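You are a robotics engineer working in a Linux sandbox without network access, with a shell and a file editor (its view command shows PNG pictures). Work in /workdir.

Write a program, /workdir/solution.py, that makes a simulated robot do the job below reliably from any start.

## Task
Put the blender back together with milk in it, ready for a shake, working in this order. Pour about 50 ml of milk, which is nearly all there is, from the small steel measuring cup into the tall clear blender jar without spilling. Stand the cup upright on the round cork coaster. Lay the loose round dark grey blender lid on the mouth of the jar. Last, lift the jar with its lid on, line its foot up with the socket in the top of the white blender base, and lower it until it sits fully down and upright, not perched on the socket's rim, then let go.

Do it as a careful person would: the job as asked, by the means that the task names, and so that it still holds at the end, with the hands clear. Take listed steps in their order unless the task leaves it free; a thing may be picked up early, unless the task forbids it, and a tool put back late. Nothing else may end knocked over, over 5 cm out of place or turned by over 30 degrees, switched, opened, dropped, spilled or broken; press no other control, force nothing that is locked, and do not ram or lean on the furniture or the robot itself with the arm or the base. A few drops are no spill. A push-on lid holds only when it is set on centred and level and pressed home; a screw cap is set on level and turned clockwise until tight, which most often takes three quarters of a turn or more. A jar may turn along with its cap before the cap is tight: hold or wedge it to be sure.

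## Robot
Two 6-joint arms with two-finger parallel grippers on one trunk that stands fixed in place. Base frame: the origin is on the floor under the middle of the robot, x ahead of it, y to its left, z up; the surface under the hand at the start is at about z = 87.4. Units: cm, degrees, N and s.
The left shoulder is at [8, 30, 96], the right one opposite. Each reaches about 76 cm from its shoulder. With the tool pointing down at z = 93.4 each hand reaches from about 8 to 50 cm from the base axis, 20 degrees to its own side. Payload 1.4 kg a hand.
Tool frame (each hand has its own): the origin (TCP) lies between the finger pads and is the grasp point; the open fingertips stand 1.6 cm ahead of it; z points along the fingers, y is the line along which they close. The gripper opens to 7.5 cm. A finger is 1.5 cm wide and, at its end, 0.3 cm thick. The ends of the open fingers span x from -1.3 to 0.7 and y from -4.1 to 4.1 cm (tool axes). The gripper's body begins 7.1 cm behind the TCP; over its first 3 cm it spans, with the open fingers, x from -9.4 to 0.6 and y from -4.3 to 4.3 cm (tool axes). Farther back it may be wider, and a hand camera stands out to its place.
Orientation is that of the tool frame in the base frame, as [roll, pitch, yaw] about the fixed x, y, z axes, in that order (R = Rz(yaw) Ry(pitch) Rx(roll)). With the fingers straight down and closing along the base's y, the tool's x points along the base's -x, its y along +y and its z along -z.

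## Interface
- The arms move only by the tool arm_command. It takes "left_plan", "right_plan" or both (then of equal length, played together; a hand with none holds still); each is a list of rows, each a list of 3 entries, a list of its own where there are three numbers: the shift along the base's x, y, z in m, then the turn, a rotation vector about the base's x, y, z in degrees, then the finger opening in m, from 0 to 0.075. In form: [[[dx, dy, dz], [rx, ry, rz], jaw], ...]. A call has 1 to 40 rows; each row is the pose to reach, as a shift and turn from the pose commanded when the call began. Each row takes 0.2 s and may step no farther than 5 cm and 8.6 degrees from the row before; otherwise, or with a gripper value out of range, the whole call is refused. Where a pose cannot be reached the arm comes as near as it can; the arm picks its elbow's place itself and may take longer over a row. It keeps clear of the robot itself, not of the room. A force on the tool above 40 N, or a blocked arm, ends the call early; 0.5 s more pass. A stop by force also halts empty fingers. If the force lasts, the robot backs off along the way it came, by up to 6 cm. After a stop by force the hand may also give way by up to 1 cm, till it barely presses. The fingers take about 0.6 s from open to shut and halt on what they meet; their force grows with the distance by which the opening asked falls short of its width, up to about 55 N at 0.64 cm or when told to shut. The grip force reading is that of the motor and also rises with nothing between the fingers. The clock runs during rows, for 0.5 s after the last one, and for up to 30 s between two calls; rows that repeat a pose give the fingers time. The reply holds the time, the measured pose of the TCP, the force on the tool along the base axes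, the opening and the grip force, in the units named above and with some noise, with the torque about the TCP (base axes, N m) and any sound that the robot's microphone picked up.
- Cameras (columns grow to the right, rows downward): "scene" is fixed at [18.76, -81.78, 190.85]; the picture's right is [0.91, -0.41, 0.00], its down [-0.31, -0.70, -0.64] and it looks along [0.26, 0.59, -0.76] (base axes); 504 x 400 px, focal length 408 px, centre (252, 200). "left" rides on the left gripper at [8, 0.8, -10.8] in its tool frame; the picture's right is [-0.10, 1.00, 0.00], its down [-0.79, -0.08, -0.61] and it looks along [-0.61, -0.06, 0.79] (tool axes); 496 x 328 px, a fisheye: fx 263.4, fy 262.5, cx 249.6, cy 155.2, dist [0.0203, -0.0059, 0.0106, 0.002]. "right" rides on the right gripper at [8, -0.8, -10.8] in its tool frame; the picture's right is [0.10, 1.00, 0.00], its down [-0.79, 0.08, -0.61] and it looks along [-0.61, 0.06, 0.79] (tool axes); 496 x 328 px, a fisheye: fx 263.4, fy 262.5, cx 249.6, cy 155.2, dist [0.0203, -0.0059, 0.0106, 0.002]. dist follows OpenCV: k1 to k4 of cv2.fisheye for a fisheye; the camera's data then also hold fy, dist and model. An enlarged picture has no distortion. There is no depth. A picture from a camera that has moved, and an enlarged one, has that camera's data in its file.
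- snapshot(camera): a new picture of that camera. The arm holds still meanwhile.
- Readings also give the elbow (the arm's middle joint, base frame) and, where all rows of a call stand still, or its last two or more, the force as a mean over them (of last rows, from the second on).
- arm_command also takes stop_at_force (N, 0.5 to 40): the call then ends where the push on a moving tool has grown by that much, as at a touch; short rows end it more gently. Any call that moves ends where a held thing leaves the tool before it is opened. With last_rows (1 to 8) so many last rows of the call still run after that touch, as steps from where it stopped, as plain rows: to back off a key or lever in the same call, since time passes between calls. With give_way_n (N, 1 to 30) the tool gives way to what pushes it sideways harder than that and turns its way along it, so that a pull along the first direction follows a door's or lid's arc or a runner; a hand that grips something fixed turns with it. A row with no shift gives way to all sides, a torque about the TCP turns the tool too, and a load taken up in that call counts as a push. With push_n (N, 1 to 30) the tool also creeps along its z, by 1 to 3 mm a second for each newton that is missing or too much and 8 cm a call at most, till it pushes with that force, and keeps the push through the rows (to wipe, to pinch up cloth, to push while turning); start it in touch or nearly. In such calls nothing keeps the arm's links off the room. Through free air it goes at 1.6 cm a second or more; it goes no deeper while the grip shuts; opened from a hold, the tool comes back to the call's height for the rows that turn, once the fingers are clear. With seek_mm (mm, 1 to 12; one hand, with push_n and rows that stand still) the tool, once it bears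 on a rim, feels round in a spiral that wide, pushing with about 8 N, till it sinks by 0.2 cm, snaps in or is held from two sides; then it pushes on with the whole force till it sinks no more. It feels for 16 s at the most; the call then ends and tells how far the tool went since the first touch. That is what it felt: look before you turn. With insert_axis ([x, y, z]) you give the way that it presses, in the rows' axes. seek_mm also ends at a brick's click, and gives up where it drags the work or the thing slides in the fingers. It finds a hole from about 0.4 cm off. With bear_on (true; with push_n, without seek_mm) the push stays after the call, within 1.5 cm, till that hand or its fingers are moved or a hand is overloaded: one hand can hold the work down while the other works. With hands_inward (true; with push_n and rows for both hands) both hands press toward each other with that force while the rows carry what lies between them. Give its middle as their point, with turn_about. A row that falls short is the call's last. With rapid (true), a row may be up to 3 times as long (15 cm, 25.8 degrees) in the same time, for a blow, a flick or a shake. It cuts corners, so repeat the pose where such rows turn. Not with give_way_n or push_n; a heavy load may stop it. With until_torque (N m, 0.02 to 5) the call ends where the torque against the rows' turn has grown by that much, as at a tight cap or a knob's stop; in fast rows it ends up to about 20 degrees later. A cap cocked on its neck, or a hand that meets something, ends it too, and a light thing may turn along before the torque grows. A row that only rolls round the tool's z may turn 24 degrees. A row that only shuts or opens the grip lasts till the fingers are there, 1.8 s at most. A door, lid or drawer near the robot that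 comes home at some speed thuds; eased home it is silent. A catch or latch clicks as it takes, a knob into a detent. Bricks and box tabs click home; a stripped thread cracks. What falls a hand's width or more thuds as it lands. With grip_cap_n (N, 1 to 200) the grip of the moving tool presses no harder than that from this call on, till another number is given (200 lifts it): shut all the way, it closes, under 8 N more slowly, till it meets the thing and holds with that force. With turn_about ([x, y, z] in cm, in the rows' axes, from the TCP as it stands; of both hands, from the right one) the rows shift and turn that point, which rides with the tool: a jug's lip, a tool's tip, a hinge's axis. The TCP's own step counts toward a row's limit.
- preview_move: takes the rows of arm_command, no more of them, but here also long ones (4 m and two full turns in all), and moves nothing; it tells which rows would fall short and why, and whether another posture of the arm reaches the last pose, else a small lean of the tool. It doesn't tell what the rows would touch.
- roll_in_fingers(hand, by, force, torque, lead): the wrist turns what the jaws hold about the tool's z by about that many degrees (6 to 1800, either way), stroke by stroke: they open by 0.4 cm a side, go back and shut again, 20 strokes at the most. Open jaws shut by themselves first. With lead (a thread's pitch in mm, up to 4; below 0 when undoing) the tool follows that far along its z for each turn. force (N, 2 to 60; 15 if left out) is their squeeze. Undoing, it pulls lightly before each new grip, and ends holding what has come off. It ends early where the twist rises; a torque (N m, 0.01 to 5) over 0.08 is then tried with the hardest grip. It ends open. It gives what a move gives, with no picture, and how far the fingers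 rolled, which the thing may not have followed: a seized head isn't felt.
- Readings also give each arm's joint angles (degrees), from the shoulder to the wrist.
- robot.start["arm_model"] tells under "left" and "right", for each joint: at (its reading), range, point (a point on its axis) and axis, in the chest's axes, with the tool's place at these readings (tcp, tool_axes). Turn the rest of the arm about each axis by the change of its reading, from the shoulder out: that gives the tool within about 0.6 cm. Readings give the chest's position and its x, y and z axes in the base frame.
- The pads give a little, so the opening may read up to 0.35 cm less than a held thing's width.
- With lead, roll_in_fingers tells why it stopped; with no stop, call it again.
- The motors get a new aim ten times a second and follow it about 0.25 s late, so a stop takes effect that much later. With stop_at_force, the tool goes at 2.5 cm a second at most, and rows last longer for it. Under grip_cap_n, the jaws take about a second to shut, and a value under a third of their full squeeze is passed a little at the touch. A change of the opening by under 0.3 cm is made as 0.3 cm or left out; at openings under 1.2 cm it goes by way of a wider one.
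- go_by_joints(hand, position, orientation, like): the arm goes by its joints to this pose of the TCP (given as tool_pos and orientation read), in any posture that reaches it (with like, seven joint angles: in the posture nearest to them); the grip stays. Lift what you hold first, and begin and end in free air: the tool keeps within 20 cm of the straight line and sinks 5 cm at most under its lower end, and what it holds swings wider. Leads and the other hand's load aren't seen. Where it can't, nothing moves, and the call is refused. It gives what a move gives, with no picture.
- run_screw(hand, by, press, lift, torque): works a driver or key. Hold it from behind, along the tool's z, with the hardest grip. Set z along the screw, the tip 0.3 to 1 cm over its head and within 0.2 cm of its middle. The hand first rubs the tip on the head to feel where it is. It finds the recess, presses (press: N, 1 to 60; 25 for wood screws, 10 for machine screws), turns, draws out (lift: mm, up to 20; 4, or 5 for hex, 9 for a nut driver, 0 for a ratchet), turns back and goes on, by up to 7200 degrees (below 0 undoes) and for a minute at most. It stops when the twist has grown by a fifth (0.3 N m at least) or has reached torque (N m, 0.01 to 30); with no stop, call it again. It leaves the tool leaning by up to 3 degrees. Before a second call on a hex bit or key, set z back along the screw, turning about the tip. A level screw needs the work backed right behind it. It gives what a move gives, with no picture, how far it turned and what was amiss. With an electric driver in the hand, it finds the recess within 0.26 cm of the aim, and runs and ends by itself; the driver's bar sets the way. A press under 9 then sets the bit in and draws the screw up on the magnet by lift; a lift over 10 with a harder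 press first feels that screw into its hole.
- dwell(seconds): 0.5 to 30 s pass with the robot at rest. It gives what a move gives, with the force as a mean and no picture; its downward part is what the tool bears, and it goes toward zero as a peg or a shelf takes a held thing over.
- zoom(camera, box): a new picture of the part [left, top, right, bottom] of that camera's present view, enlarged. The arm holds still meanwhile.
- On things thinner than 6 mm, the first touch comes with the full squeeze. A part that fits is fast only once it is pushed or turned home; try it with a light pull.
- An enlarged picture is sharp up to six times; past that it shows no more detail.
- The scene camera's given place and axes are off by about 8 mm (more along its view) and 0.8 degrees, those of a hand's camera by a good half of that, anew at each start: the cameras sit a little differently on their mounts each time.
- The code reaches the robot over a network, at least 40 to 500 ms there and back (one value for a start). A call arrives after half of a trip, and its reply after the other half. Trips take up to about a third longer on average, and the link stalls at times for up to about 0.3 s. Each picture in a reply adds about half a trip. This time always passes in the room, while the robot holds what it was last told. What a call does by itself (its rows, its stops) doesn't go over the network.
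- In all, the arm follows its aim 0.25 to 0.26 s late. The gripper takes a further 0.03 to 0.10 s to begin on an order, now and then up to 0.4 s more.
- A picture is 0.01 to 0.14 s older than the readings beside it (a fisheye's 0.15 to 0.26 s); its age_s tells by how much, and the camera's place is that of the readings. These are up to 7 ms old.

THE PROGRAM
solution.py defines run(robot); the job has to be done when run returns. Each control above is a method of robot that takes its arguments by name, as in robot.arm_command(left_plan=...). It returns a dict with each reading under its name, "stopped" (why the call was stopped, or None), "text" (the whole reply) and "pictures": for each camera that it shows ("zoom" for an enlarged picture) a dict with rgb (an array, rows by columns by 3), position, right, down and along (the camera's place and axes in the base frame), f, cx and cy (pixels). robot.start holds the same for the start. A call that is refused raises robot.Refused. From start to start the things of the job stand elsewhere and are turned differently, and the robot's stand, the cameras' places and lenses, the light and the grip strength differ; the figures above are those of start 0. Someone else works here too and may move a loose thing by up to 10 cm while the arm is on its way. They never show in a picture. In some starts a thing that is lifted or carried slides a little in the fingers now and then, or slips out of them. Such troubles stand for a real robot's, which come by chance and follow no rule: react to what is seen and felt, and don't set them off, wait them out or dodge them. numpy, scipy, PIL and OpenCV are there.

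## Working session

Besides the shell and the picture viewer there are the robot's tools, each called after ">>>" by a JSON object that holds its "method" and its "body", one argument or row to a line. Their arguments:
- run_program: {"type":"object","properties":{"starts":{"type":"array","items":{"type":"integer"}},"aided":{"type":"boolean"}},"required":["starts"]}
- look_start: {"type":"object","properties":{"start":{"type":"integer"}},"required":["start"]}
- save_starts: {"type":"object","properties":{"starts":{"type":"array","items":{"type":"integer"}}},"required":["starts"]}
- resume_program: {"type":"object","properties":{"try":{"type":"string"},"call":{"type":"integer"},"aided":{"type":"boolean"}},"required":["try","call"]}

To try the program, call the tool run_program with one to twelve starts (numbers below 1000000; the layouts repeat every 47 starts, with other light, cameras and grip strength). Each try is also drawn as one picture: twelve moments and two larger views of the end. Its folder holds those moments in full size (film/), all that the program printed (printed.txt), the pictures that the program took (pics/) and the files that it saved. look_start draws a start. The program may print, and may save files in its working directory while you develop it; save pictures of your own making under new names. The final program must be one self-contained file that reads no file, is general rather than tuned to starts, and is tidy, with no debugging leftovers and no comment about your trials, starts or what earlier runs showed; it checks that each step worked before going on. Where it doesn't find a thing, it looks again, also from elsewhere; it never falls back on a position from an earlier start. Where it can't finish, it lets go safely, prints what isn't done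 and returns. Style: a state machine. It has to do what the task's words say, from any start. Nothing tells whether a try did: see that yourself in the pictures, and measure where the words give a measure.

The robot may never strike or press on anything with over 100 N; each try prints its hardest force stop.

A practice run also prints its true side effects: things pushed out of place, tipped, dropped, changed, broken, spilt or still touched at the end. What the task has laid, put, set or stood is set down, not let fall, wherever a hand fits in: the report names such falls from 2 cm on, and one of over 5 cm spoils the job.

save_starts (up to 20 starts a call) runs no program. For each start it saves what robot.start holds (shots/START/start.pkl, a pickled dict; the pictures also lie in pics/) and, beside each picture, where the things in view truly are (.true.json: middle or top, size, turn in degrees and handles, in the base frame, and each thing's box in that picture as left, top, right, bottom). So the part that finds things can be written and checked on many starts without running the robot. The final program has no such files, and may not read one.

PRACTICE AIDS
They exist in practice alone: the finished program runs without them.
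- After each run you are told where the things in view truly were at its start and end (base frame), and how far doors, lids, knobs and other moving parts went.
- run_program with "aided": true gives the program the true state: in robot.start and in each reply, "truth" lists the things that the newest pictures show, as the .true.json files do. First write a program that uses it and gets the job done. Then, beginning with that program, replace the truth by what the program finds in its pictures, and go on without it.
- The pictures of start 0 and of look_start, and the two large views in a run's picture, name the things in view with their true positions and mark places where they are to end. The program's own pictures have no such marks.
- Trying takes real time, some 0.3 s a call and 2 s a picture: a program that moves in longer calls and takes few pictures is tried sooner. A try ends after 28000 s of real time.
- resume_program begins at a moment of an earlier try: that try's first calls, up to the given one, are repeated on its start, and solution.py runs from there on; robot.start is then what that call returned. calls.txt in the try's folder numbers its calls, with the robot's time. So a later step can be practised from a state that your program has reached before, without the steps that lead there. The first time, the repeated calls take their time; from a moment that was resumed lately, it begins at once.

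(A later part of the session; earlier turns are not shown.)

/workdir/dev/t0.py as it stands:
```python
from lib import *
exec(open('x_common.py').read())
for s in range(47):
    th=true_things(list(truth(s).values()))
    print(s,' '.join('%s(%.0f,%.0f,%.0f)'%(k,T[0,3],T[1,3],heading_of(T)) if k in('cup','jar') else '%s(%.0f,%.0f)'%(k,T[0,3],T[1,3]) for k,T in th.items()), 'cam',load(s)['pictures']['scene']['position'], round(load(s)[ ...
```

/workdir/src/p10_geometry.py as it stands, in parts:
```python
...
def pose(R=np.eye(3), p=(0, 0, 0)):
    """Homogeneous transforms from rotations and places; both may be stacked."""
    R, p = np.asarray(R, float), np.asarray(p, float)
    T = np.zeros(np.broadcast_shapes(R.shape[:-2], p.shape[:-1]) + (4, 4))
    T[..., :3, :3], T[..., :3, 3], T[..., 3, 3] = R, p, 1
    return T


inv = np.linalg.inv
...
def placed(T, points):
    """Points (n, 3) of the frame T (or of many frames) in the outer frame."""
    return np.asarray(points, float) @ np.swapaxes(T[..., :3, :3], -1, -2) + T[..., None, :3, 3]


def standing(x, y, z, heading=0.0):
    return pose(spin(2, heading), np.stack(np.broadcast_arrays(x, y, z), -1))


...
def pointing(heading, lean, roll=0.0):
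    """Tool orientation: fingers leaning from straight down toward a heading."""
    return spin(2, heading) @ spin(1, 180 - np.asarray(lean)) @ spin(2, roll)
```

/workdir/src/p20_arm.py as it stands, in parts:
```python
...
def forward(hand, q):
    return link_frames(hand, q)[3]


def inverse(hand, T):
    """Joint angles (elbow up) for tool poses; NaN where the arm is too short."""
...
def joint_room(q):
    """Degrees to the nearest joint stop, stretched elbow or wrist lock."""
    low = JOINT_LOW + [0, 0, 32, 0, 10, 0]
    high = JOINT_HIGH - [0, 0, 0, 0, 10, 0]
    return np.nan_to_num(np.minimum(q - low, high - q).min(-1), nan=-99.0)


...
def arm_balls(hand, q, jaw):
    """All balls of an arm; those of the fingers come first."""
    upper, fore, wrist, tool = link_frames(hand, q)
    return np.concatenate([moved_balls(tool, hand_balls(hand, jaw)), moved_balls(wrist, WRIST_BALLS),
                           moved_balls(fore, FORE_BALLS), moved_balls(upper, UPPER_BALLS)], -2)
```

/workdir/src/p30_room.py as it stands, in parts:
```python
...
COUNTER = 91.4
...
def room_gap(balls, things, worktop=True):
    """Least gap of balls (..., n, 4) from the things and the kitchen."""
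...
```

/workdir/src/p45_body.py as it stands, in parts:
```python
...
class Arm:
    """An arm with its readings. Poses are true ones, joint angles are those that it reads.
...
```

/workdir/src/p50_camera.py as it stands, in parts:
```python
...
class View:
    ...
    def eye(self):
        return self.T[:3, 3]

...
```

```bash
cd /workdir; cat src/p40_routes.py src/p45_body.py src/p50_camera.py
```

```text
# ---------------------------------------------------------------- routes

TRAVEL_GAP = 1.8


def find_route(start, goal, scale, spread, gap_of, rng):
    """States that lead from start to goal around obstacles, by a lazily checked road map.

    The gap that is asked for grows from what the two ends have to TRAVEL_GAP.
    """
    ends = np.array([start, goal])
    at_ends = gap_of(ends) - 0.15

    def free(states):
        far = np.linalg.norm((states[:, None] - ends) / scale, axis=-1)
        return gap_of(states) > np.minimum(TRAVEL_GAP, (at_ends + 0.12 * far).min(1))

    def leg(a, b):
        return np.linspace(a, b, int(np.abs((b - a) / scale).max()) + 2)

    if free(leg(start, goal)).all():
        return leg(start, goal)
    for wider in (1.0, 1.6, 2.4):
        t = np.clip(rng.uniform(-0.2, 1.2, (700, 1)), 0, 1)
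        nodes = start + t * (goal - start) + wider * spread * rng.normal(size=(700, 6)) * rng.random((700, 1))
        nodes = np.vstack([ends, nodes[free(nodes)][:130]])
        cost = np.linalg.norm((nodes[:, None] - nodes) / scale, axis=-1) + 3.0
        checked = {}
        for _ in range(350):
            length, before = dijkstra(cost, indices=0, return_predecessors=True)
            if length[1] > 1e5:
                break
            chain = [1]
            while chain[0]:
                chain.insert(0, before[chain[0]])
            for i, j in zip(chain, chain[1:]):
                if (i, j) not in checked:
                    checked[i, j] = checked[j, i] = free(leg(nodes[i], nodes[j])).all()
                if not checked[i, j]:
                    cost[i, j] = cost[j, i] = 1e6
                    break
            else:
                return np.vstack([start] + [leg(nodes[i], nodes[j])[1:] for i, j in zip(chain, chain[1:])])
    return None


def paced(poses, step, angle):
    """Splits a path into the rows of several calls, each starting and ending gently."""
    lengths = np.maximum(np.linalg.norm(np.diff(poses[:, :3, 3], axis=0), axis=1) / step,
                         np.linalg.norm(turn_between(poses[:-1], poses[1:]), axis=1) / angle)
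    s = np.r_[0, np.cumsum(lengths + 1e-6)]
    turning, calls = Slerp(s, Rotation.from_matrix(poses[:, :3, :3])), int(s[-1] / 24) + 1
    t = np.linspace(0, 1, int(1.5 * s[-1] / calls) + 2)[1:]
    for k in range(calls):
        at = np.minimum((k + t * t * (3 - 2 * t)) / calls, 1) * s[-1]
        yield pose(turning(at).as_matrix(), np.stack([np.interp(at, s, c) for c in poses[:, :3, 3].T], -1))


class Stopped(Trouble):
    """The robot ended a move early."""


class Arm:
    """An arm with its readings. Poses are true ones, joint angles are those that it reads.

    Its errors are the offsets of six joints, the shift of its stand and the slip of its camera mount.
    """

    ERROR_SPREAD = np.array([0.8, 0.6, 0.8, 2.5, 2.5, 3.0, 1.2, 0.3, 0.3, 0.4, 0.4, 0.5, 0.35, 0.35, 0.35])
    FRICTION_LAG = np.array([0.18, 0.25, 0.32, 0.28, 0.25, 0.28])
    STIFFNESS = np.array([80.0, 80, 80, 10, 10, 10])

    def __init__(self, robot, hand):
        self.robot, self.hand = robot, hand
        self.errors, self.lag, self.jaw = np.zeros(15), np.zeros(6), WIDE
        self.load = np.zeros(4)
        self.read(robot.start)
        self.mount = inv(forward(hand, self.q)) @ View(robot.start["pictures"][hand]).T

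    def read(self, reply):
        R = Rotation.from_euler("xyz", reply[self.hand + "_orientation"], degrees=True).as_matrix()
        self.q = inverse(self.hand, pose(R, reply[self.hand + "_tool_pos"]))
        if np.isnan(self.q).any():
            self.q = np.delete(reply[self.hand + "_joint angles"], 2)
        self.width = reply[self.hand + "_gripper_width"]
        self.force = np.array(reply[self.hand + "_contact_force"])

    def tool(self, q=None, errors=None):
        q, e = self.q if q is None else q, self.errors if errors is None else errors
        return shifted(forward(self.hand, q + e[:6]), e[6:9])

    def camera(self, q=None, errors=None):
        return self.tool(q, errors) @ nudge(self.mount, (self.errors if errors is None else errors)[9:])

    def joints(self, T):
        return inverse(self.hand, shifted(T, -self.errors[6:9])) - self.errors[:6]

    def room(self, q):
        return np.minimum(joint_room(q), joint_room(q + self.errors[:6]) + 2)

    def balls(self, q=None, jaw=None):
        q, jaw = self.q if q is None else q, self.width if jaw is None else jaw
        return arm_balls(self.hand, q + self.errors[:6], jaw) + np.r_[self.errors[6:9], 0]

    def gap(self, q, jaw, things, others=None):
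        """Least gap of the arm from the room, the trunk, itself and the balls in others."""
        balls = self.balls(q, jaw)
        outer = balls[..., :-len(FORE_BALLS) - len(UPPER_BALLS), :]
        gaps = [room_gap(balls, things), (box_distance(outer[..., :3], TRUNK) - outer[..., 3]).min(-1),
                ball_gap(outer[..., :-len(WRIST_BALLS), :], balls[..., -len(UPPER_BALLS):, :])]
        if others is not None:
            gaps.append(ball_gap(balls, others) - 2.0)
        return np.minimum.reduce(gaps)

    def route(self, goal, things, others, rng):
        """Tool poses that take the empty hand to another posture, or None."""
        def gap_of(q):
            return np.where(joint_room(q) > room, self.gap(q, self.jaw, things, others), -99)

        room = min(joint_room(np.array([self.q, goal])).min() - 0.5, 2.0)
        states = find_route(self.q, goal, np.array([1.5, 1.5, 2, 3, 4, 6]), np.array([20, 25, 25, 25, 25, 35]),
                            gap_of, rng)
        return None if states is None else self.tool(states)

    def sag(self, q):
        """Degrees by which each joint gives under the load (its centre times its weight, and its weight)."""
        moment = forward(self.hand, q + np.eye(7, 6, -1))[:, 2] @ self.load / 100
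        return np.degrees(np.degrees(moment[1:] - moment[0]) / self.STIFFNESS)

    def command(self, begin, aims, **options):
        """Plays joint aims, given as changes from those at the beginning."""
        begin = forward(self.hand, begin)
        rows = through([begin] + list(forward(self.hand, aims)), 4.9, 8.5)[1:]
        plan = [[((T[:3, 3] - begin[:3, 3]) / 100).tolist(), turn_between(begin, T).tolist(), self.jaw / 100]
                for T in rows]
        reply = self.robot.arm_command(**{self.hand + "_plan": plan}, **options)
        self.read(reply)
        if reply["stopped"]:
            raise Stopped(reply["stopped"])

    def follow(self, poses, step=3.5, angle=7.0, **options):
        """Moves along the poses; each joint's aim leads by what friction and the load take away."""
        for part in paced(through([self.tool()] + list(poses)), step, angle):
            wanted = self.joints(part)
            if np.isnan(wanted).any():
                raise Trouble("a pose on the way is out of reach")
            begin, aims = self.q + self.lag + self.sag(self.q), []
            for before, q in zip(np.vstack([self.q, wanted]), wanted):
                self.lag = np.clip(self.lag + 4 * (q - before), -self.FRICTION_LAG, self.FRICTION_LAG)
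                aims.append(q + self.lag + self.sag(q))
            self.command(begin, aims, **options)

    def bear(self, weight, centre=(0, 0, 0)):
        """Takes up or gives up a load without moving."""
        begin = self.q + self.sag(self.q)
        self.load = weight * np.r_[centre, 1.0]
        self.command(begin, np.linspace(begin, self.q + self.sag(self.q), 7)[1:])

    def miss(self, T):
        """How far the tool is from T, with a degree counted as 0.15 cm."""
        now = self.tool()
        return max(np.linalg.norm(now[:3, 3] - T[:3, 3]), 0.15 * np.linalg.norm(turn_between(now, T)))

    def settle(self, T, within=0.15):
        for _ in range(5):
            if self.miss(T) < within:
                return
            self.follow([T], 1.0, 2.5)

    def set_jaw(self, jaw, **options):
        self.jaw = jaw
        self.command(self.q, [self.q] * 3, **options)


# ---------------------------------------------------------------- pictures


class View:
    """A picture with its lens and the pose T of its camera (x right, y down, z along)."""

    def __init__(self, picture, T=None):
        self.rgb = np.ascontiguousarray(picture["rgb"])
        self.grey = cv2.cvtColor(self.rgb, cv2.COLOR_RGB2GRAY).astype(np.float32)
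        u, _, vt = np.linalg.svd(np.array([picture["right"], picture["down"], picture["along"]]).T)
        self.T = pose(u @ vt, picture["position"]) if T is None else T
        self.focal = np.array([picture["f"], picture.get("fy", picture["f"])])
        self.centre = np.array([picture["cx"], picture["cy"]]) - 0.5
        self.fisheye = np.array(picture["dist"]) if picture.get("model") == "fisheye" else None
        self.size = np.array(self.grey.shape[::-1])
        self.hiding = np.zeros((0, 4))

    @property
    def eye(self):
        return self.T[:3, 3]

    def _stretch(self, angle):
        return 1 + np.polyval(np.r_[self.fisheye[::-1], 0], angle * angle)

    def project(self, X, T=None):
        T = self.T if T is None else T
        d = (X - T[..., None, :3, 3]) @ T[..., :3, :3] if T.ndim > 2 else (X - T[:3, 3]) @ T[:3, :3]
        if self.fisheye is None:
            return d[..., :2] / np.maximum(d[..., 2:], 1e-3) * self.focal + self.centre
        r = np.hypot(d[..., 0], d[..., 1]) + 1e-9
        angle = np.minimum(np.arctan2(r, d[..., 2]), 1.6)
        return d[..., :2] * (angle * self._stretch(angle) / r)[..., None] * self.focal + self.centre

    def ground(self, X, T):
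        """Where points seen on the counter lie if the camera stands at T instead."""
        d = (X - self.eye) @ self.T[:3, :3] @ T[:3, :3].T
        return T[:3, 3] + d * (COUNTER - T[2, 3]) / d[..., 2:]

    def inside(self, uv, border=2):
        return ((uv > border) & (uv < self.size - 1 - border)).all(-1)

    def sample(self, image, uv):
        """The image, interpolated at pixel places of any shape."""
        flat = uv.reshape(-1, 2).astype(np.float32)
        padded = np.vstack([flat, np.zeros((-len(flat) % 1024, 2), np.float32)]).reshape(-1, 1024, 2)
        values = cv2.remap(image, padded, None, cv2.INTER_LINEAR, borderMode=cv2.BORDER_REPLICATE)
        return values.reshape((-1,) + image.shape[2:])[:len(flat)].reshape(uv.shape[:-1] + image.shape[2:])


def hidden(eye, X, balls, margin=0.3):
    """Which of the points X (n, 3) lie behind one of the balls, seen from the eye."""
    far = np.linalg.norm(X - eye, axis=-1, keepdims=True)
    c = balls[:, :3] - eye
    depth = (X - eye) / far @ c.T
    aside = (c * c).sum(-1) - depth ** 2
    return ((depth > 0.5) & (depth < far) & (aside < (balls[:, 3] + margin) ** 2)).any(-1)


class CounterMap:
    """The counter's grain seen from above by the scene camera; hand pictures are located on it."""

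    CELL = 0.125
    CORNER = np.array([28.0, -80.0])
    GRID = np.dstack(np.meshgrid(np.arange(28, 84, CELL), np.arange(-80, 52, CELL), COUNTER))

    def __init__(self, views):
        grey, self.known = np.zeros(self.GRID.shape[:2], np.float32), np.zeros(self.GRID.shape[:2], bool)
        for view in views:
            top, seen = self._from_above(view)
            grey[seen] = top[seen]
            self.known |= seen
        self.grain = self._grain(grey, self.known)
        self.sift = cv2.SIFT_create(contrastThreshold=0.03)
        self.spots, self.marks = self._features(self.grain, self.known)

    def _points(self, cells):
        return np.c_[np.asarray(cells) * self.CELL + self.CORNER, np.full(len(cells), COUNTER)]

    def _from_above(self, view):
        uv = view.project(self.GRID).astype(np.float32)
        top = cv2.remap(view.grey, uv, None, cv2.INTER_CUBIC)
        d = self.GRID - view.eye
        pixel = (d * d).sum(-1) / np.abs(d[..., 2]) / view.focal[0]
        return top, view.inside(uv) & (pixel < 0.55) & (top > 0.3 * np.percentile(view.grey, 80))

    @staticmethod
    def _grain(grey, seen):
        weight, log = seen.astype(np.float32), np.log(np.maximum(grey, 8))
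        mean = cv2.GaussianBlur(log * weight, (0, 0), 12) / (cv2.GaussianBlur(weight, (0, 0), 12) + 1e-6)
        return np.clip(128 + 260 * cv2.GaussianBlur((log - mean) * weight, (0, 0), 1.2), 0, 255).astype(np.uint8)

    def _features(self, grain, seen):
        keys, marks = self.sift.detectAndCompute(grain, cv2.erode(seen.astype(np.uint8), np.ones((7, 7))))
        return np.array([k.pt for k in keys]), marks

    def _feature_pairs(self, view):
        top, seen = self._from_above(view)
        spots, marks = self._features(self._grain(top, seen), seen)
        if len(spots) < 12:
            return [], []
        near = cdist(spots, self.spots) < 12 / self.CELL
        unlike = cdist(marks, self.marks) + 1e4 * ~near
        best, rows = np.argsort(unlike, 1)[:, :2], np.arange(len(spots))
        good = unlike[rows, best[:, 0]] < 0.85 * unlike[rows, best[:, 1]]
        if good.sum() < 12:
            return [], []
        a, b = spots[good], self.spots[best[good, 0]]
        agree = cv2.findHomography(a, b, cv2.RANSAC, 3.0, maxIters=5000)[1].ravel() > 0
        return a[agree], b[agree]

    def _patch_pairs(self, view, half=12, search=5):
        top, seen = self._from_above(view)
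        grain, wide = self._grain(top, seen), half + search
        usable = cv2.blur((seen & self.known).astype(np.float32), (2 * half + 1,) * 2) > 0.95
        a, b = [], []
        for y, x in np.argwhere(usable[wide:-wide:half, wide:-wide:half]) * half + wide:
            c = cv2.matchTemplate(self.grain[y - wide:y + wide + 1, x - wide:x + wide + 1],
                                  grain[y - half:y + half + 1, x - half:x + half + 1], cv2.TM_CCOEFF_NORMED)
            _, best, _, (i, j) = cv2.minMaxLoc(c)
            if best < 0.8 or min(i, j) == 0 or max(i, j) == 2 * search:
                continue
            c = c[j - 1:j + 2, i - 1:i + 2]
            mixed = (c[2, 2] + c[0, 0] - c[2, 0] - c[0, 2]) / 4
            curve = np.array([[c[1, 2] + c[1, 0] - 2 * best, mixed], [mixed, c[2, 1] + c[0, 1] - 2 * best]])
            if np.linalg.eigvalsh(curve).max() < -0.01:
                slope = np.array([c[1, 2] - c[1, 0], c[2, 1] - c[0, 1]]) / 2
                a.append([x, y])
                b.append(np.array([x + i - search, y + j - search]) - np.linalg.solve(curve, slope))
        return a, b

    def locate(self, view, rough):
        """Corrects view.T by the grain. Gives the matched pixels and places, or None."""
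        first = view.T
        for pairs in [self._feature_pairs] * rough + [self._patch_pairs] * 2:
            a, b = pairs(view)
            if len(a) < 20:
                view.T = first
                return None
            uv, X, T = view.project(self._points(a)), self._points(b), view.T
            fit = least_squares(lambda x: (view.project(X, nudge(T, x)) - uv).ravel(), np.zeros(6),
                                loss="cauchy", f_scale=0.5)
            view.T = nudge(T, fit.x)
        good = np.linalg.norm(fit.fun.reshape(-1, 2), axis=1) < 1.0
        if good.sum() < 45:
            view.T = first
            return None
        return uv[good], X[good]
```

```bash
cd /workdir; cat src/p55_calibration.py src/p70_senses.py dev/x_aid.py dev/x_common.py
```

```text
def calibrate(scene, given, arms, sightings):
    """Finds the true pose of the scene camera and sets the errors of the arms.

    A sighting is (arm, joint angles, hand view, pixels, places on the counter as the scene view shows them).
    """
    starts = [view.T for _, _, view, _, _ in sightings]
    own = {arm: slice(6 + 15 * i, 21 + 15 * i) for i, arm in enumerate(arms)}
    shared = 6 + 15 * len(arms)
    spread = np.r_[[0.8] * 6, np.tile(Arm.ERROR_SPREAD, len(arms))]

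    def misfit(i, x):
        arm, q, view, uv, X = sightings[i]
        C, model = nudge(starts[i], x[shared + 6 * i:][:6]), arm.camera(q, x[own[arm]])
        off = (view.project(scene.ground(X, nudge(given, x[:6])), C) - uv).ravel() / 0.35
        return np.r_[off / (1 + off * off / 4) ** 0.25, (C[:3, 3] - model[:3, 3]) / 0.1, turn_between(model, C) / 0.25]

    x = np.r_[scene.eye - given[:3, 3], turn_between(given, scene.T), *(arm.errors for arm in arms),
              np.zeros(6 * len(sightings))]
    for _ in range(5):
        weight = np.r_[spread ** -2, np.zeros(len(x) - shared)]
        normal, slope = np.diag(weight), weight * x
        for i, (arm, *_) in enumerate(sightings):
            columns, r = np.r_[0:6, own[arm], shared + 6 * i + np.arange(6)], misfit(i, x)
            J = np.stack([misfit(i, x + 1e-4 * (np.arange(len(x)) == c)) - r for c in columns], 1) / 1e-4
            normal[np.ix_(columns, columns)] += J.T @ J
            slope[columns] += J.T @ r
        x -= np.linalg.solve(normal, slope)
    for arm in arms:
        arm.errors = x[own[arm]]
    misses = [np.abs(misfit(i, x)[-6:]).max() for i in range(len(sightings))]
    for i, (_, _, view, _, _) in enumerate(sightings):
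        view.T = nudge(starts[i], x[shared + 6 * i:][:6])
    return nudge(given, x[:6]), misses


# ---------------------------------------------------------------- the robot as a whole


class Body:
    """Both arms and the three cameras, with what is known of the things."""

    STRIPS = [(50, -46), (50, -13), (50, 20)]
    SIGHT = unit(np.array([0, -0.25, 1.0]))

    def __init__(self, robot):
        self.robot, self.rng = robot, np.random.default_rng(0)
        self.arms = {hand: Arm(robot, hand) for hand in SIDE}
        self.scene = View(robot.start["pictures"]["scene"])
        self.given_scene = self.scene.T
        self.things, self.sightings, self.strips, self.map = {}, [], [], None

    def other(self, arm):
        return self.arms[OTHER[arm.hand]]

    def go(self, arm, q):
        path = arm.route(q, self.things, self.other(arm).balls(), self.rng)
        if path is None:
            raise Trouble(f"there is no free way for the {arm.hand} arm")
        arm.follow(path, 4.5, 8.0)

    def park(self, *arms):
        for arm in arms or self.arms.values():
            if np.abs(arm.q - PARKED).max() > 5:
                self.go(arm, PARKED)

    def _zoom(self, camera, wide, middle, radius):
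        uv = wide.project(middle + radius * unit(self.rng.normal(size=(200, 3))))
        span = np.clip(np.ptp(uv, axis=0), wide.size / 6, wide.size)
        low = np.clip((uv.min(0) + uv.max(0) - span) / 2, 0, wide.size - span)
        reply = self.robot.zoom(camera=camera, box=[int(c) for c in np.r_[low, low + span]])
        view = View(reply["pictures"]["zoom"], wide.T)
        view.hiding = np.vstack([arm.balls() for arm in self.arms.values()])
        return view

    def scene_zoom(self, middle, radius):
        return self._zoom("scene", self.scene, middle, radius)

    def hand_view(self, arm, rough=False):
        """A picture of a hand's camera, placed by the counter's grain where enough of it shows."""
        view = View(self.robot.snapshot(camera=arm.hand)["pictures"][arm.hand], arm.camera())
        view.match = self.map.locate(view, rough) or (None if rough else self.map.locate(view, True))
        return view

    def map_counter(self):
        self.strips = [self.scene_zoom(np.array([x, y, COUNTER + 2]), 22) for x, y in self.STRIPS]
        self.map = CounterMap(self.strips)

    def calibration_postures(self, arm, count):
        """Postures that show the counter to the hand's camera and differ as much as may be."""
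        q = self.rng.uniform(JOINT_LOW, JOINT_HIGH, (60000, 6))
        q[:, 0] = self.rng.uniform(-25, 55, len(q))
        q = q[joint_room(q) > 10]
        C = arm.camera(q)
        sight, high = C[:, :3, :3] @ self.SIGHT, C[:, 2, 3] - COUNTER
        x, y, _ = (C[:, :3, 3] - sight * (high / sight[:, 2])[:, None] - self.things["base"][:3, 3]).T
        q = q[(sight[:, 2] < -0.55) & (high > 15) & (x > -34) & (x < -18) & (y > -25) & (y < 45)]
        q = q[arm.gap(q, WIDE, self.things) > 5.5]
        chosen = [q[0]]
        while len(chosen) < count:
            chosen.append(q[cdist(q / q.std(0), chosen / q.std(0)).min(1).argmax()])
        return chosen

    def calibrate(self):
        for arm in self.arms.values():
            todo, seen = self.calibration_postures(arm, 8), 0
            while todo:
                try:
                    self.go(arm, todo.pop(cdist([arm.q], todo).argmin()))
                except Stopped:
                    raise
                except Trouble:
                    continue
                view = self.hand_view(arm, rough=True)
                if view.match:
                    some = self.rng.permutation(len(view.match[0]))[:60]
                    self.sightings.append((arm, arm.q, view, view.match[0][some], view.match[1][some]))
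                    seen += 1
            self.park(arm)
        T, misses = calibrate(self.scene, self.given_scene, list(self.arms.values()), self.sightings)
        for name, old in self.things.items():
            self.things[name] = standing(*self.scene.ground(old[:3, 3], T), heading_of(old))
        for view in [self.scene] + self.strips:
            view.T = T
        self.map = CounterMap(self.strips)
        return misses



def circle(v,c,r,sign,chan):
    c=np.array(c,float)
    for it,w in enumerate((3.0,1.0,0.4,0.3)):
        n=ring(1,0,90); s=np.linspace(-w,w,61); X=c+n[:,None]*(r+s)[None,:,None]
        p=v.sample(chan,v.project(X)); g=sign*np.gradient(cv2.GaussianBlur(p,(0,0),1.2),axis=1); k=g.argmax(1)
        far=n[:,:2]@unit(c[:2]-v.eye[:2])>-0.1
        f=least_squares(lambda x:(n[:,:2]@x-s[k])[far],[0,0],loss='cauchy',f_scale=0.05 if it>1 else 0.3); c[:2]+=f.x
    return c
class Spy:
    """Wraps the robot, keeps the latest truth and a log."""
    def __init__(s, robot): s.r=robot; s.start=robot.start; s.Refused=robot.Refused; s.truth={x['name']:x for x in robot.start.get('truth',[])}; s.last=robot.start; s.n=0
    def __getattr__(s, k):
        def f(**kw):
            r=getattr(s.r,k)(**kw); s.n+=1
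            if 'time_s' in r: s.last=r
            for x in r.get('truth',[]): s.truth[x['name']]=x
            return r
        return f
def save_state(b, name='state.pkl'):
    pickle.dump(dict(err={h:(a.errors,a.mount) for h,a in b.arms.items()},scene=b.scene.T,given=b.given_scene,scene_pic=b.robot.start['pictures']['scene'],strips=[v.__dict__ for v in b.strips],things=b.things,anchor=b.anchor,n=b.robot.n),open(name,'wb'))
def load_state(robot, path):
    d=pickle.load(open(path,'rb')); spy=Spy(robot); spy.start=dict(robot.start); 
    spy.start['pictures']={k:d['scene_pic'] for k in ('scene','left','right')}
    b=Body(spy); b.scene.T=d['scene']; b.given_scene=d['given']; b.things=d['things']; b.anchor=d['anchor']
    for h,a in b.arms.items(): a.errors,a.mount=d['err'][h]
    b.strips=[View.__new__(View) for _ in d['strips']]
    for v,x in zip(b.strips,d['strips']): v.__dict__.update(x)
    b.map=CounterMap(b.strips); return b
def aided_body(robot):
    b=Body(Spy(robot)); th=true_things(robot.start['truth']); b.things=dict(th); b.park(); b.map_counter(); print('misses',np.array(b.calibrate()))
    for a in b.arms.values(): print(a.hand,a.errors)
    th=true_things(list(b.robot.truth.values()))
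    A,B=th['lid'][:3,3],th['coaster'][:3,3]; v=b.scene_zoom(A,12); p=circle(v,A+[0,0,1.8],7.47,1,v.grey)
    v=b.scene_zoom(B,10); rgb=v.rgb.astype(np.float32); q=circle(v,B+[0,0,.5],4.8,-1,rgb[...,0]-rgb[...,2])
    R=spin(2,bearing(q-p)-bearing(B-A)); b.anchor=pose(R,np.r_[((p+q)/2-R@(A+B)/2)[:2],0])
    print('anchor',b.anchor[:3,3],heading_of(b.anchor),'scale',np.linalg.norm((q-p)[:2])/np.linalg.norm((B-A)[:2]),'calls',b.robot.n)
    b.things={k:b.anchor@T for k,T in th.items()}; save_state(b); return b
def refresh(b,*names):
    b.robot.snapshot(camera='scene'); th=true_things(list(b.robot.truth.values()))
    for k in names: b.things[k]=b.anchor@th[k]
def tell(b,name,tag=''):
    b.robot.snapshot(camera='scene'); x=b.robot.truth[name]; print(tag,name,{k:x[k] for k in x if k not in('name','box','size')})
def safe(f,*a,**k):
    try: f(*a,**k)
    except Stopped as e: print('STOP',str(e)[:110])
NAMES={'jar':'blender jar','cup':'measuring cup','lid':'blender jar lid'}
def rep(b,name,tag,a,T):
    b.robot.snapshot(camera='scene'); x=b.robot.truth[NAMES[name]]; print(tag,'tilt',x['tilt'],x['centre'],x['yaw'],'d',a.tool()[:3,3]-T[:3,3],turn_between(T,a.tool()),'F',a.force,'w',a.width)

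import pickle, time
np.set_printoptions(precision=2, suppress=True, linewidth=170)
def true_things(truth):
    t = {x['name']: x for x in truth}; out = {}
    def frame(x, off, handle):
        c = np.array(x['centre']); d = unit(np.array(x['handles'][0])[:2]-c[:2]) if handle else np.zeros(2)
        return standing(c[0]-off*d[0], c[1]-off*d[1], x['foot_top_z'][0], (x['yaw']+handle-360) if handle else 0)
    if 'measuring cup' in t: out['cup'] = frame(t['measuring cup'], 4.35, 360)
    if 'blender jar' in t: out['jar'] = frame(t['blender jar'], 2.6, 180)
    if 'blender jar lid' in t: out['lid'] = frame(t['blender jar lid'], 0, 0)
    if 'cork coaster' in t: out['coaster'] = frame(t['cork coaster'], 0, 0)
    if 'blender base jar seat' in t: out['base'] = standing(*t['blender base jar seat']['top'][:2], COUNTER)
    return out
```

>>> {"method": "resume_program", "body": {
  "try": "020_start14",
  "call": 115,
  "aided": true
}}

```text
start 14: the program ran to its end; ended at 237 s after 17 calls; force stops 0; side effects: blender jar is still touched; picture: runs/021_start14/film.png
truly, at the start (base frame, cm): measuring cup middle [43.6, -30.4, 94.0], turned -170.0 degrees; blender jar middle [46.6, -16.4, 102.4], turned 6.0 degrees; cork coaster middle [41.8, 16.7, 91.6], turned -102.0 degrees; blender jar lid middle [50.0, -50.0, 93.5], turned -180.0 degrees; blender base jar seat top [76.5, -26.5, 104.9], turned -80.0 degrees; knotted salt sachet middle [47.5, 38.5, 95.5], turned 180.0 degrees; crumpled freezer bag middle [57.0, 54.0, 93.1], turned 180.0 degrees; small cutting board middle [56.0, 58.5, 91.6], turned -180.0 degrees; coffee carafe middle [46.1, -86.3, 104.2], turned 138.0 degrees; coffee maker brew button middle [41.0, -80.0,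 118.6], slid to -0.0 (shut 0.0, open 0.3); corner cupboard door middle [25.3, -69.9, 48.7], turned to 0.0 degrees (shut 0.0, open 100.0); pot cupboard right door middle [39.9, 27.1, 48.7], turned to 0.0 degrees (shut 0.0, open 100.0)
truly, at the end (base frame, cm): measuring cup middle [43.8, -30.4, 94.0], turned -170.0 degrees; blender jar middle [48.7, -10.9, 112.2], turned 10.0 degrees; cork coaster middle [41.8, 16.7, 91.6], turned -102.0 degrees; blender jar lid middle [54.0, -8.2, 123.4], turned -142.0 degrees; blender base jar seat top [76.5, -26.5, 104.9], turned -80.0 degrees; broccoli floret middle [71.1, -2.9, 102.2], turned 12.0 degrees; broccoli floret middle [71.2, 1.6, 103.2], turned -129.0 degrees; broccoli floret middle [68.2, 8.7, 105.2], turned -104.0 degrees; blender base dial middle [66.7, -28.2, 98.4], turned to 0.0 degrees (shut 0.0, open 140.0); broccoli floret middle [74.1, -5.6, 103.7], turned 105.0 degrees; broccoli floret middle [68.3, 5.1, 101.3], turned -31.0 degrees; knotted salt sachet middle [47.5, 38.5, 95.5], turned 180.0 degrees; broccoli floret middle [72.5, 6.4, 103.8], turned 90.0 degrees; broccoli floret middle [75.2, 1.5, 103.5], turned -165.0 degrees; broccoli floret middle [77.4, -5.4, 100.5], turned -75.0 degrees; broccoli floret middle [78.5, 0.1, 100.3], turned -93.0 degrees
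truly, parts that move: coffee maker brew button slides from 0 (shut) to 3 (open) mm: -0 at the start, -0 to -0 on the way, -0 at the end; corner cupboard door turns from 0 (shut) to 100 (open) degrees: 0 at the start, 0 to 0 on the way, 0 at the end; pot cupboard right door turns from 0 (shut) to 100 (open) degrees: 0 at the start, 0 to 0 on the way, 0 at the end; blender base dial turns from 0 (shut) to 140 (open) degrees: 0 at the start, 0 to 0 on the way, 0 at the end; kettle switch turns from 0 (shut) to 14 (open) degrees: 0 at the start, 0 to 0 on the way, 0 at the end; breakfast top drawer slides from 0 (shut) to 400 (open) mm: 0 at the start, 0 to 0 on the way, 0 at the end; kettle lid turns from 0 (shut) to 82 (open) degrees: -0 at the start, -0 to -0 on the way, -0 at the end; toaster browning dial turns from 0 (shut) to 250 (open) degrees: 100 at the start, 100 to 100 on the way, 100 at the end
lift ok sag [-2.05 -1.92 -5.71 -1.43  0.17] q [  5.21 101.07 -26.67 162.45] d [ 0.31 -0.24  0.53] [-0.13 -0.5   0.07] F [-2.4 -4.7 -7.6] tilt 1
down2 ok sag [-2.05 -1.91 -5.71 -1.43  0.17] q [  6.15 104.51 -32.1  164.26] d [-0.06  0.16  0.69] [ 0.99 -0.95 -0.81] F [-1.5 -2.9 -6.4] tilt 1
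h165 ok sag [-2.08 -2.1  -7.09 -0.96  0.16] q [ -0.31 104.86 -20.93 154.97] d [ 0.08  0.37 -0.44] [-0.44  0.12 -0.15] F [ 3.1  4.6 -4.8] tilt 2
h172 ok sag [-2.13 -2.27 -8.49 -0.69  0.16] q [ -7.09 106.84 -15.08 144.72] d [ 0.07 -0.13  0.22] [ 0.27 -0.22 -0.05] F [ 2.1  3.5 -5.4] tilt 1
h180 ok sag [ -2.19  -2.45 -10.04  -0.48   0.15] q [-12.52 108.63 -10.54 132.67] d [-0.02  0.04 -0.07] [-0.36 -0.15  0.04] F [ 4.9  5.3 -2.3] tilt 1
h190 BLOCK stopped in row 3 ( sag [ -2.27  -2.64 -11.66  -0.26   0.13] q [-15.32 110.71   6.4  115.08] d [-0.44 -0.26 -7.72] [-9.77 12.35  0.2 ] F [ 0.3  0.8 -5.4] tilt 17
```

```bash
cd /workdir; cat dev/lib.py; cat dev/t3.py; cat dev/e9.py; python dev/t0.py | head -50; grep -n "stopped\|block" runs/021_start14/calls.txt | head
```

```text
import glob, sys, pickle, json, os, time
exec(''.join(open(f).read() for f in sorted(glob.glob('/workdir/src/p*.py'))), globals())
np.set_printoptions(precision=2, suppress=True, linewidth=170)
def load(s): return pickle.load(open(f'/workdir/shots/{s}/start.pkl','rb'))
def truth(s): return {x['name']:x for x in json.load(open(f'/workdir/shots/{s}/pics/000_scene.true.json'))['things']}
def tile(ims,n,path='/workdir/dev/a.png'):
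    ims=list(ims); h=max(i.shape[0] for i in ims); w=max(i.shape[1] for i in ims)
    ims=[np.dstack([i]*3) if i.ndim==2 else i for i in ims]
    ims=[cv2.copyMakeBorder(i,0,h-i.shape[0],0,w-i.shape[1],0) for i in ims]
    while len(ims)%n: ims.append(ims[0]*0)
    cv2.imwrite(path,np.vstack([np.hstack(ims[i:i+n]) for i in range(0,len(ims),n)])[...,::-1])
from lib import *
hs=np.arange(90,271,5.)
for sy in (-16.5,-31.5):
  print('socket',sy)
  for z in (10,14,19):
    for lean in (45,60,75,90,105):
        row=''
        for beta in (-90,-75,-60,-45,-30,0,30,45,60,75,90):
            G=pose(pointing(180+beta,lean),[11,0,z])@pose(p=(0,0,1.5))
            r=np.minimum.reduce([joint_room(inverse('right',standing(76.5,sy,COUNTER+h,hs)@G)) for h in (13.5,18,21)])
            row+=' %4.0f@%3.0f'%(r.max(),hs[r.argmax()]) if r.max()>-13 else '    -    '
        print(z,'%3d'%lean,row)
def grip(beta,lean,z,depth=2.6): return pose(pointing(180+beta,lean),[np.interp(z,[9,17.8],[10.7,11.5]),0,z])@pose(p=(0,0,depth))
def run(robot):
    b=load_state(robot,'/workdir/runs/009_start14/state.pkl'); a=b.arms['right']
    # cup by its handle
    C=b.things['cup']; G=pose(pointing(180,50),[7.5,0,4.9]); T=C@G; P=T@pose(p=(0,0,-5)); print(a.joints(T),a.gap(a.joints(T),4.5,b.things))
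    a.set_jaw(4.5); b.go(a,a.joints(P)); a.settle(P); a.follow([T],1.5); a.settle(T); b.robot.snapshot(camera='right'); a.set_jaw(0); rep(b,'cup','gripped',a,T)
    U=shifted(T,[0,0,5]); a.follow([U],1.0); rep(b,'cup','lifted',a,U); b.robot.snapshot(camera='right')
    J=b.things['jar']; lip=np.array([0,CUP_RIM,CUP_HEIGHT])
    def poured(t,h=0,dz=1.5):
        R=spin(2,180+h)@spin(0,t); l=np.array([0,-CUP_RIM,CUP_HEIGHT]); return pose(R,J[:3,3]+spin(2,h)@[0,-2.0,22+dz]-R@l)@G
    V=shifted(poured(25,10,6),[-3,-10,0]); print(a.joints(V)); a.follow([shifted(U,[-3,-3,10]),V],1.5,4); rep(b,'cup','up',a,V)
    for t,dz in ((35,4.8),(45,4),(55,3),(62,2.5),(69,2),(76,1.5),(83,1.5),(92,1.5),(105,1.5)):
        V=poured(t,10,dz); a.follow([V],1.0,2); b.robot.dwell(seconds=1); rep(b,'cup','t%d'%t,a,V)
        if t in (55,69,83,105): b.scene_zoom(J[:3,3]+[0,0,15],18); b.robot.snapshot(camera='right')
    print(b.robot.truth['measuring cup'],b.robot.truth['blender jar'])
    a.follow([poured(70,10,3),poured(35,10,6),shifted(poured(25,10,6),[-3,-10,0]),shifted(U,[-3,-3,10]),U],2.0,5); a.follow([T],1.0); a.set_jaw(4.5); a.follow([P],1.5); rep(b,'cup','free',a,P)
    # lid
    L=b.things['lid']; L=standing(*L[:3,3],-15); G=pose(pointing(0,50),[0,0,3.3]); T=L@G; P=T@pose(p=(0,0,-5)); print(a.joints(T),a.gap(a.joints(T),6.5,b.things))
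    a.set_jaw(6.5); b.go(a,a.joints(P)); a.settle(P); a.follow([T],1.5); a.settle(T); a.set_jaw(0); rep(b,'lid','gripped',a,T)
    U=shifted(T,[0,0,8]); a.follow([U],1.5); rep(b,'lid','lifted',a,U)
    T=standing(*(J[:3,3]+[0,0,21]),18)@G; U=shifted(T,[0,0,2.2]); print(a.joints(U)); a.follow([shifted(U,[-3,-18,0]),U],2.5); a.settle(U); rep(b,'lid','over',a,U); print(inv(b.anchor)@J[:,3])
    b.scene_zoom(J[:3,3]+[0,0,22],12); b.robot.snapshot(camera='right')
    a.follow([shifted(T,[0,0,-.2])],0.5); rep(b,'lid','down',a,T); a.set_jaw(6.5); a.follow([T@pose(p=(0,0,-3.5))],1.5); rep(b,'lid','free',a,T); b.scene_zoom(J[:3,3]+[0,0,15],18)
    b.things['lid']=J@LID_ON_JAR; b.go(a,a.joints(J@grip(0,92,12.5)@pose(p=(0,0,-6))))Traceback (most recent call last):
  File "/workdir/dev/t0.py", line 2, in <module>
    exec(open('x_common.py').read())
         ~~~~^^^^^^^^^^^^^^^
FileNotFoundError: [Errno 2] No such file or directory: 'x_common.py'
```

```bash
cd /workdir/dev; python t0.py | head -50; tail -5 ../runs/021_start14/calls.txt | cut -c1-400
cat > t4.py <<'E'
from lib import *
hs=np.arange(100,261,2.)
def grip(beta,lean,z,depth=2.6): return pose(pointing(180+beta,lean),[np.interp(z,[9,17.8],[10.7,11.5]),0,z])@pose(p=(0,0,depth))
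def sag(q,load):
    m=forward('right',q[...,None,:]+np.eye(7,6,-1))[...,2,:]@load/100
    return np.degrees(np.degrees(m[...,1:]-m[...,:1])/Arm.STIFFNESS)
for sx,sy in ((76.5,-16.5),(76.5,-31.5),(71.5,-16.5)):
  print('socket',sx,sy); th={'base':standing(sx,sy,COUNTER)}
  for z in (11,12.5,14):
    for lean in (85,90,95,100,105):
        G=grip(0,lean,z); load=6.7*np.r_[placed(inv(G),[[0,0,10]])[0],1]
        q=inverse('right',standing(sx,sy,COUNTER+17.7,hs)@G); q0=inverse('right',standing(sx,sy,COUNTER+13.5,hs)@G); s=sag(q,load)
        gap=room_gap(arm_balls('right',np.nan_to_num(q0),1.5),th)
        ok=(np.abs(s[:,3])<9.3)&(gap>0.8)&(joint_room(q+[0,0,20,0,0,0])>3)
        e=np.where(ok,q[:,2],0); out=''
        for m in (hs<180,hs>180):
            i=np.argmax(e*m); out+='  h%3.0f elbow %3.0f gap %4.1f J %s'%(hs[i],e[i]*m[i],gap[i],q[i].round()) if (e*m).max()>0 else ' -'
        print(z,lean,out)
E
python t4.py 2>&1 | grep -v Warn
```

```text
0 cup(54,-33,-173) jar(48,-9,63) lid(50,-50) coaster(45,16) base(76,-26) cam [ 18.76 -81.78 190.85] 408
1 cup(55,-29,-177) jar(52,-15,0) lid(50,-55) coaster(44,11) base(76,-32) cam [ -0.7  -81.27 178.14] 401
2 cup(47,-26,155) jar(51,2,-93) lid(50,-40) coaster(50,17) base(76,-16) cam [ 34.9   48.82 194.93] 492
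3 cup(46,-25,1) jar(49,-5,141) lid(50,-40) coaster(54,19) base(76,-16) cam [ 22.   -61.09 195.09] 427
4 cup(47,-21,-3) jar(51,1,-92) lid(50,-40) coaster(50,24) base(76,-16) cam [ 37.79  54.26 191.66] 440
5 cup(47,-33,-6) jar(44,-11,-24) lid(50,-50) coaster(52,7) base(76,-26) cam [  3.48 -60.38 200.17] 394
6 cup(49,-18,174) jar(50,-1,162) lid(50,-40) coaster(50,20) base(76,-16) cam [ 21.86  47.2  192.15] 386
7 cup(46,-31,168) jar(45,-5,-107) lid(45,-45) coaster(44,15) base(72,-22) cam [  5.47 -57.98 188.03] 380
8 cup(44,-19,7) jar(52,0,0) lid(50,-40) coaster(49,25) base(76,-16) cam [  8.44 -92.89 210.73] 546
9 cup(40,-30,40) jar(42,-7,164) lid(45,-45) coaster(37,19) base(72,-22) cam [ 25.28 -63.76 193.53] 398
10 cup(48,-34,34) jar(49,-12,167) lid(50,-50) coaster(49,12) base(76,-26) cam [-17.42 -47.46 190.02] 398
11 cup(53,-16,-156) jar(49,0,159) lid(50,-40) coaster(48,19) base(76,-16) cam [ 10.84  55.93 178.24] 369
12 cup(41,-25,-75) jar(48,-11,178) lid(50,-50) coaster(50,6) base(76,-26) cam [  9.11  93.48 190.19] 497
13 cup(51,-27,97) jar(51,-3,93) lid(50,-40) coaster(42,24) base(76,-16) cam [ 10.31 -64.36 186.21] 406
14 cup(48,-30,-170) jar(49,-16,-174) lid(50,-50) coaster(42,17) base(76,-26) cam [  6.38 -75.61 191.45] 369
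15 cup(48,-17,-59) jar(52,0,0) lid(50,-40) coaster(54,16) base(76,-16) cam [ 20.79  61.29 179.1 ] 377
16 cup(55,-24,136) jar(51,-3,167) lid(50,-40) coaster(44,23) base(76,-16) cam [ 13.16 -70.15 183.11] 395
17 cup(55,-22,-166) jar(50,1,-99) lid(50,-40) coaster(54,22) base(76,-16) cam [ -3.98 -72.58 165.51] 394
18 cup(49,-24,-73) jar(43,-9,-7) lid(50,-50) coaster(49,11) base(76,-26) cam [  3.5  -50.48 199.43] 502
19 cup(44,-23,90) jar(52,0,0) lid(50,-40) coaster(45,18) base(76,-16) cam [ 29.72  69.92 222.06] 550
20 cup(57,-29,-178) jar(50,-12,172) lid(50,-50) coaster(45,5) base(76,-26) cam [  2.22 -77.41 178.79] 403
21 cup(56,-22,-173) jar(44,-3,-82) lid(50,-40) coaster(54,19) base(76,-16) cam [ 47.75  50.59 194.99] 450
22 cup(46,-30,104) jar(52,-5,0) lid(50,-45) coaster(50,15) base(76,-22) cam [ 19.01  66.23 170.77] 353
23 cup(50,-18,131) jar(47,4,12) lid(50,-40) coaster(51,24) base(76,-16) cam [ -1.43  94.54 181.21] 524
24 cup(56,-30,-173) jar(52,-15,0) lid(50,-55) coaster(45,15) base(76,-32) cam [ 11.8  -65.34 199.58] 444
25 cup(39,-25,21) jar(53,-3,88) lid(50,-40) coaster(54,20) base(76,-16) cam [ -8.95 -51.91 181.86] 398
26 cup(41,-24,64) jar(52,0,0) lid(50,-40) coaster(42,25) base(76,-16) cam [ 20.96 -56.35 196.16] 411
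27 cup(48,-23,102) jar(52,0,0) lid(50,-40) coaster(41,29) base(76,-16) cam [  2.99 -41.55 193.11] 458
28 cup(43,-32,10) jar(51,-15,106) lid(50,-50) coaster(53,11) base(76,-26) cam [-11.8  -61.68 189.11] 488
29 cup(49,-23,-170) jar(52,-10,0) lid(50,-50) coaster(51,11) base(76,-26) cam [ -0.27 -59.86 191.64] 442
30 cup(42,-28,-1) jar(47,-8,-95) lid(50,-50) coaster(46,16) base(76,-26) cam [ 37.6   63.7  229.34] 550
31 cup(55,-36,170) jar(43,-9,-17) lid(50,-50) coaster(53,13) base(76,-26) cam [-20.18 -79.71 220.07] 523
32 cup(43,-21,-3) jar(47,-8,86) lid(50,-40) coaster(43,23) base(76,-16) cam [ 30.09 -89.03 168.84] 384
33 cup(41,-24,37) jar(46,2,5) lid(50,-40) coaster(52,23) base(76,-16) cam [ 15.14  58.99 177.83] 374
34 cup(53,-23,175) jar(51,-3,-166) lid(50,-50) coaster(51,14) base(76,-26) cam [ 37.18  45.68 199.69] 477
35 cup(48,-23,95) jar(52,0,0) lid(50,-40) coaster(49,15) base(76,-16) cam [ 47.97  50.08 196.4 ] 488
36 cup(52,-28,-93) jar(42,-10,0) lid(50,-50) coaster(44,8) base(76,-26) cam [ 37.18  59.17 186.01] 504
37 cup(46,-23,-19) jar(44,-6,89) lid(50,-40) coaster(47,20) base(76,-16) cam [ 18.81 -57.23 195.99] 452
38 cup(49,-19,-145) jar(43,10,92) lid(50,-40) coaster(46,29) base(76,-16) cam [  6.79 -42.69 195.25] 418
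39 cup(47,-25,-79) jar(47,-10,-5) lid(50,-50) coaster(44,8) base(76,-26) cam [   3.16 -105.7   206.46] 550
40 cup(43,-31,88) jar(44,-4,-3) lid(50,-45) coaster(45,19) base(76,-22) cam [ -0.86 -59.63 187.45] 433
41 cup(43,-24,-20) jar(47,-5,0) lid(45,-45) coaster(38,23) base(72,-22) cam [ 31.08 -78.52 183.31] 362
42 cup(47,-26,164) jar(47,-10,0) lid(45,-50) coaster(43,16) base(72,-26) cam [ 10.69 -62.29 192.39] 399
43 cup(51,-26,168) jar(44,-9,4) lid(50,-50) coaster(44,19) base(76,-26) cam [ 44.61  49.93 196.52] 436
44 cup(54,-18,-126) jar(46,-3,2) lid(50,-40) coaster(50,29) base(76,-16) cam [  5.64 -75.82 219.67] 550
45 cup(53,-15,-172) jar(46,-0,-8) lid(50,-40) coaster(52,22) base(76,-16) cam [-20.62 -73.17 208.62] 550
46 cup(44,-30,-11) jar(48,-6,-173) lid(50,-50) coaster(52,11) base(76,-26) cam [ 23.58  60.82 183.96] 495
128 231.9 s snapshot
129 233.6 s arm_command
130 233.9 s snapshot
131 236.0 s arm_command
132 236.2 s snapshot
socket 76.5 -16.5
11 85  - -
11 90  - -
11 95   h158 elbow  38 gap  7.7 J [ 26.  47.  38.  -2. 138.  -6.] -
11 100   h158 elbow  48 gap  6.6 J [ 26.  44.  48. -17. 137. -11.] -
11 105   h158 elbow  53 gap  5.5 J [ 26.  44.  53. -29. 136. -16.] -
12.5 85  - -
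12.5 90  - -
12.5 95  - -
12.5 100   h158 elbow  42 gap  7.8 J [ 26.  45.  42. -12. 137. -11.] -
12.5 105   h158 elbow  49 gap  6.7 J [ 26.  44.  49. -25. 136. -16.] -
14 85  - -
14 90  - -
14 95  - -
14 100   h158 elbow  35 gap  9.0 J [ 26.  47.  35.  -7. 137. -11.] -
14 105   h158 elbow  44 gap  8.0 J [ 26.  45.  44. -21. 136. -16.] -
socket 76.5 -31.5
11 85  - -
11 90   h146 elbow  35 gap  7.2 J [ 14.  45.  35.  10. 138.  -0.]  h212 elbow  34 gap  2.9 J [-17.  46.  34.  10.  41.   0.]
11 95   h146 elbow  48 gap  6.9 J [ 14.  41.  48.  -6. 138.  -6.]  h212 elbow  47 gap  3.0 J [-17.  42.  47.  -6.  41.   6.]
11 100   h146 elbow  55 gap  6.6 J [ 14.  40.  55. -20. 137. -11.]  h212 elbow  54 gap  2.9 J [-17.  40.  54. -20.  42.  11.]
11 105   h146 elbow  60 gap  5.5 J [ 15.  40.  60. -32. 136. -16.]  h212 elbow  59 gap  2.9 J [-17.  40.  59. -32.  43.  17.]
12.5 85  - -
12.5 90   h146 elbow  21 gap  8.3 J [ 14.  51.  21.  18. 138.  -0.] -
12.5 95   h146 elbow  41 gap  8.0 J [ 14.  43.  41.  -2. 138.  -6.]  h212 elbow  40 gap  3.1 J [-17.  44.  40.  -1.  41.   6.]
12.5 100   h146 elbow  51 gap  7.7 J [ 15.  41.  51. -16. 138. -11.]  h212 elbow  50 gap  3.0 J [-17.  41.  50. -16.  42.  11.]
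12.5 105   h146 elbow  56 gap  6.7 J [ 15.  40.  56. -29. 136. -16.]  h212 elbow  56 gap  3.0 J [-17.  40.  56. -28.  43.  17.]
14 85  - -
14 90  - -
14 95   h146 elbow  33 gap  8.9 J [ 14.  46.  33.   4. 138.  -6.]  h212 elbow  31 gap  3.7 J [-17.  46.  31.   5.  41.   6.]
14 100   h146 elbow  45 gap  8.8 J [ 15.  42.  45. -12. 138. -11.]  h212 elbow  44 gap  3.5 J [-17.  42.  44. -11.  42.  11.]
14 105   h146 elbow  52 gap  8.0 J [ 15.  41.  52. -25. 137. -16.]  h212 elbow  51 gap  3.3 J [-17.  41.  51. -25.  43.  17.]
socket 71.5 -16.5
11 85   h160 elbow  49 gap  7.1 J [ 27.  34.  49.  14. 137.   5.] -
11 90   h160 elbow  59 gap  7.4 J [ 28.  31.  59.  -0. 138.  -0.] -
11 95   h158 elbow  64 gap  7.7 J [ 29.  31.  64. -13. 140.  -6.] -
11 100   h160 elbow  73 gap  6.6 J [ 28.  29.  73. -26. 137. -11.] -
11 105   h160 elbow  77 gap  5.5 J [ 28.  29.  77. -38. 136. -16.] -
12.5 85   h160 elbow  42 gap  8.6 J [ 27.  36.  42.  19. 137.   5.] -
12.5 90   h160 elbow  54 gap  8.9 J [ 28.  32.  54.   4. 138.  -0.] -
12.5 95   h158 elbow  60 gap  8.9 J [ 29.  32.  60. -10. 140.  -6.] -
12.5 100   h160 elbow  69 gap  7.8 J [ 28.  29.  69. -23. 137. -11.] -
12.5 105   h160 elbow  74 gap  6.7 J [ 28.  29.  74. -35. 136. -16.] -
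14 85   h160 elbow  32 gap 10.1 J [ 27.  40.  32.  26. 137.   5.]  h224 elbow  29 gap  1.9 J [-4. 41. 29. 27. 42. -6.]
14 90   h158 elbow  44 gap 10.4 J [ 29.  36.  44.  10. 141.  -0.]  h224 elbow  47 gap  1.5 J [-5. 34. 47.  9. 41.  0.]
14 95   h158 elbow  55 gap 10.1 J [ 29.  33.  55.  -6. 141.  -6.]  h224 elbow  57 gap  1.1 J [-5. 31. 57. -6. 41.  6.]
14 100   h160 elbow  65 gap  9.0 J [ 28.  29.  65. -19. 137. -11.] -
14 105   h160 elbow  70 gap  8.0 J [ 28.  29.  70. -31. 136. -16.] -
```

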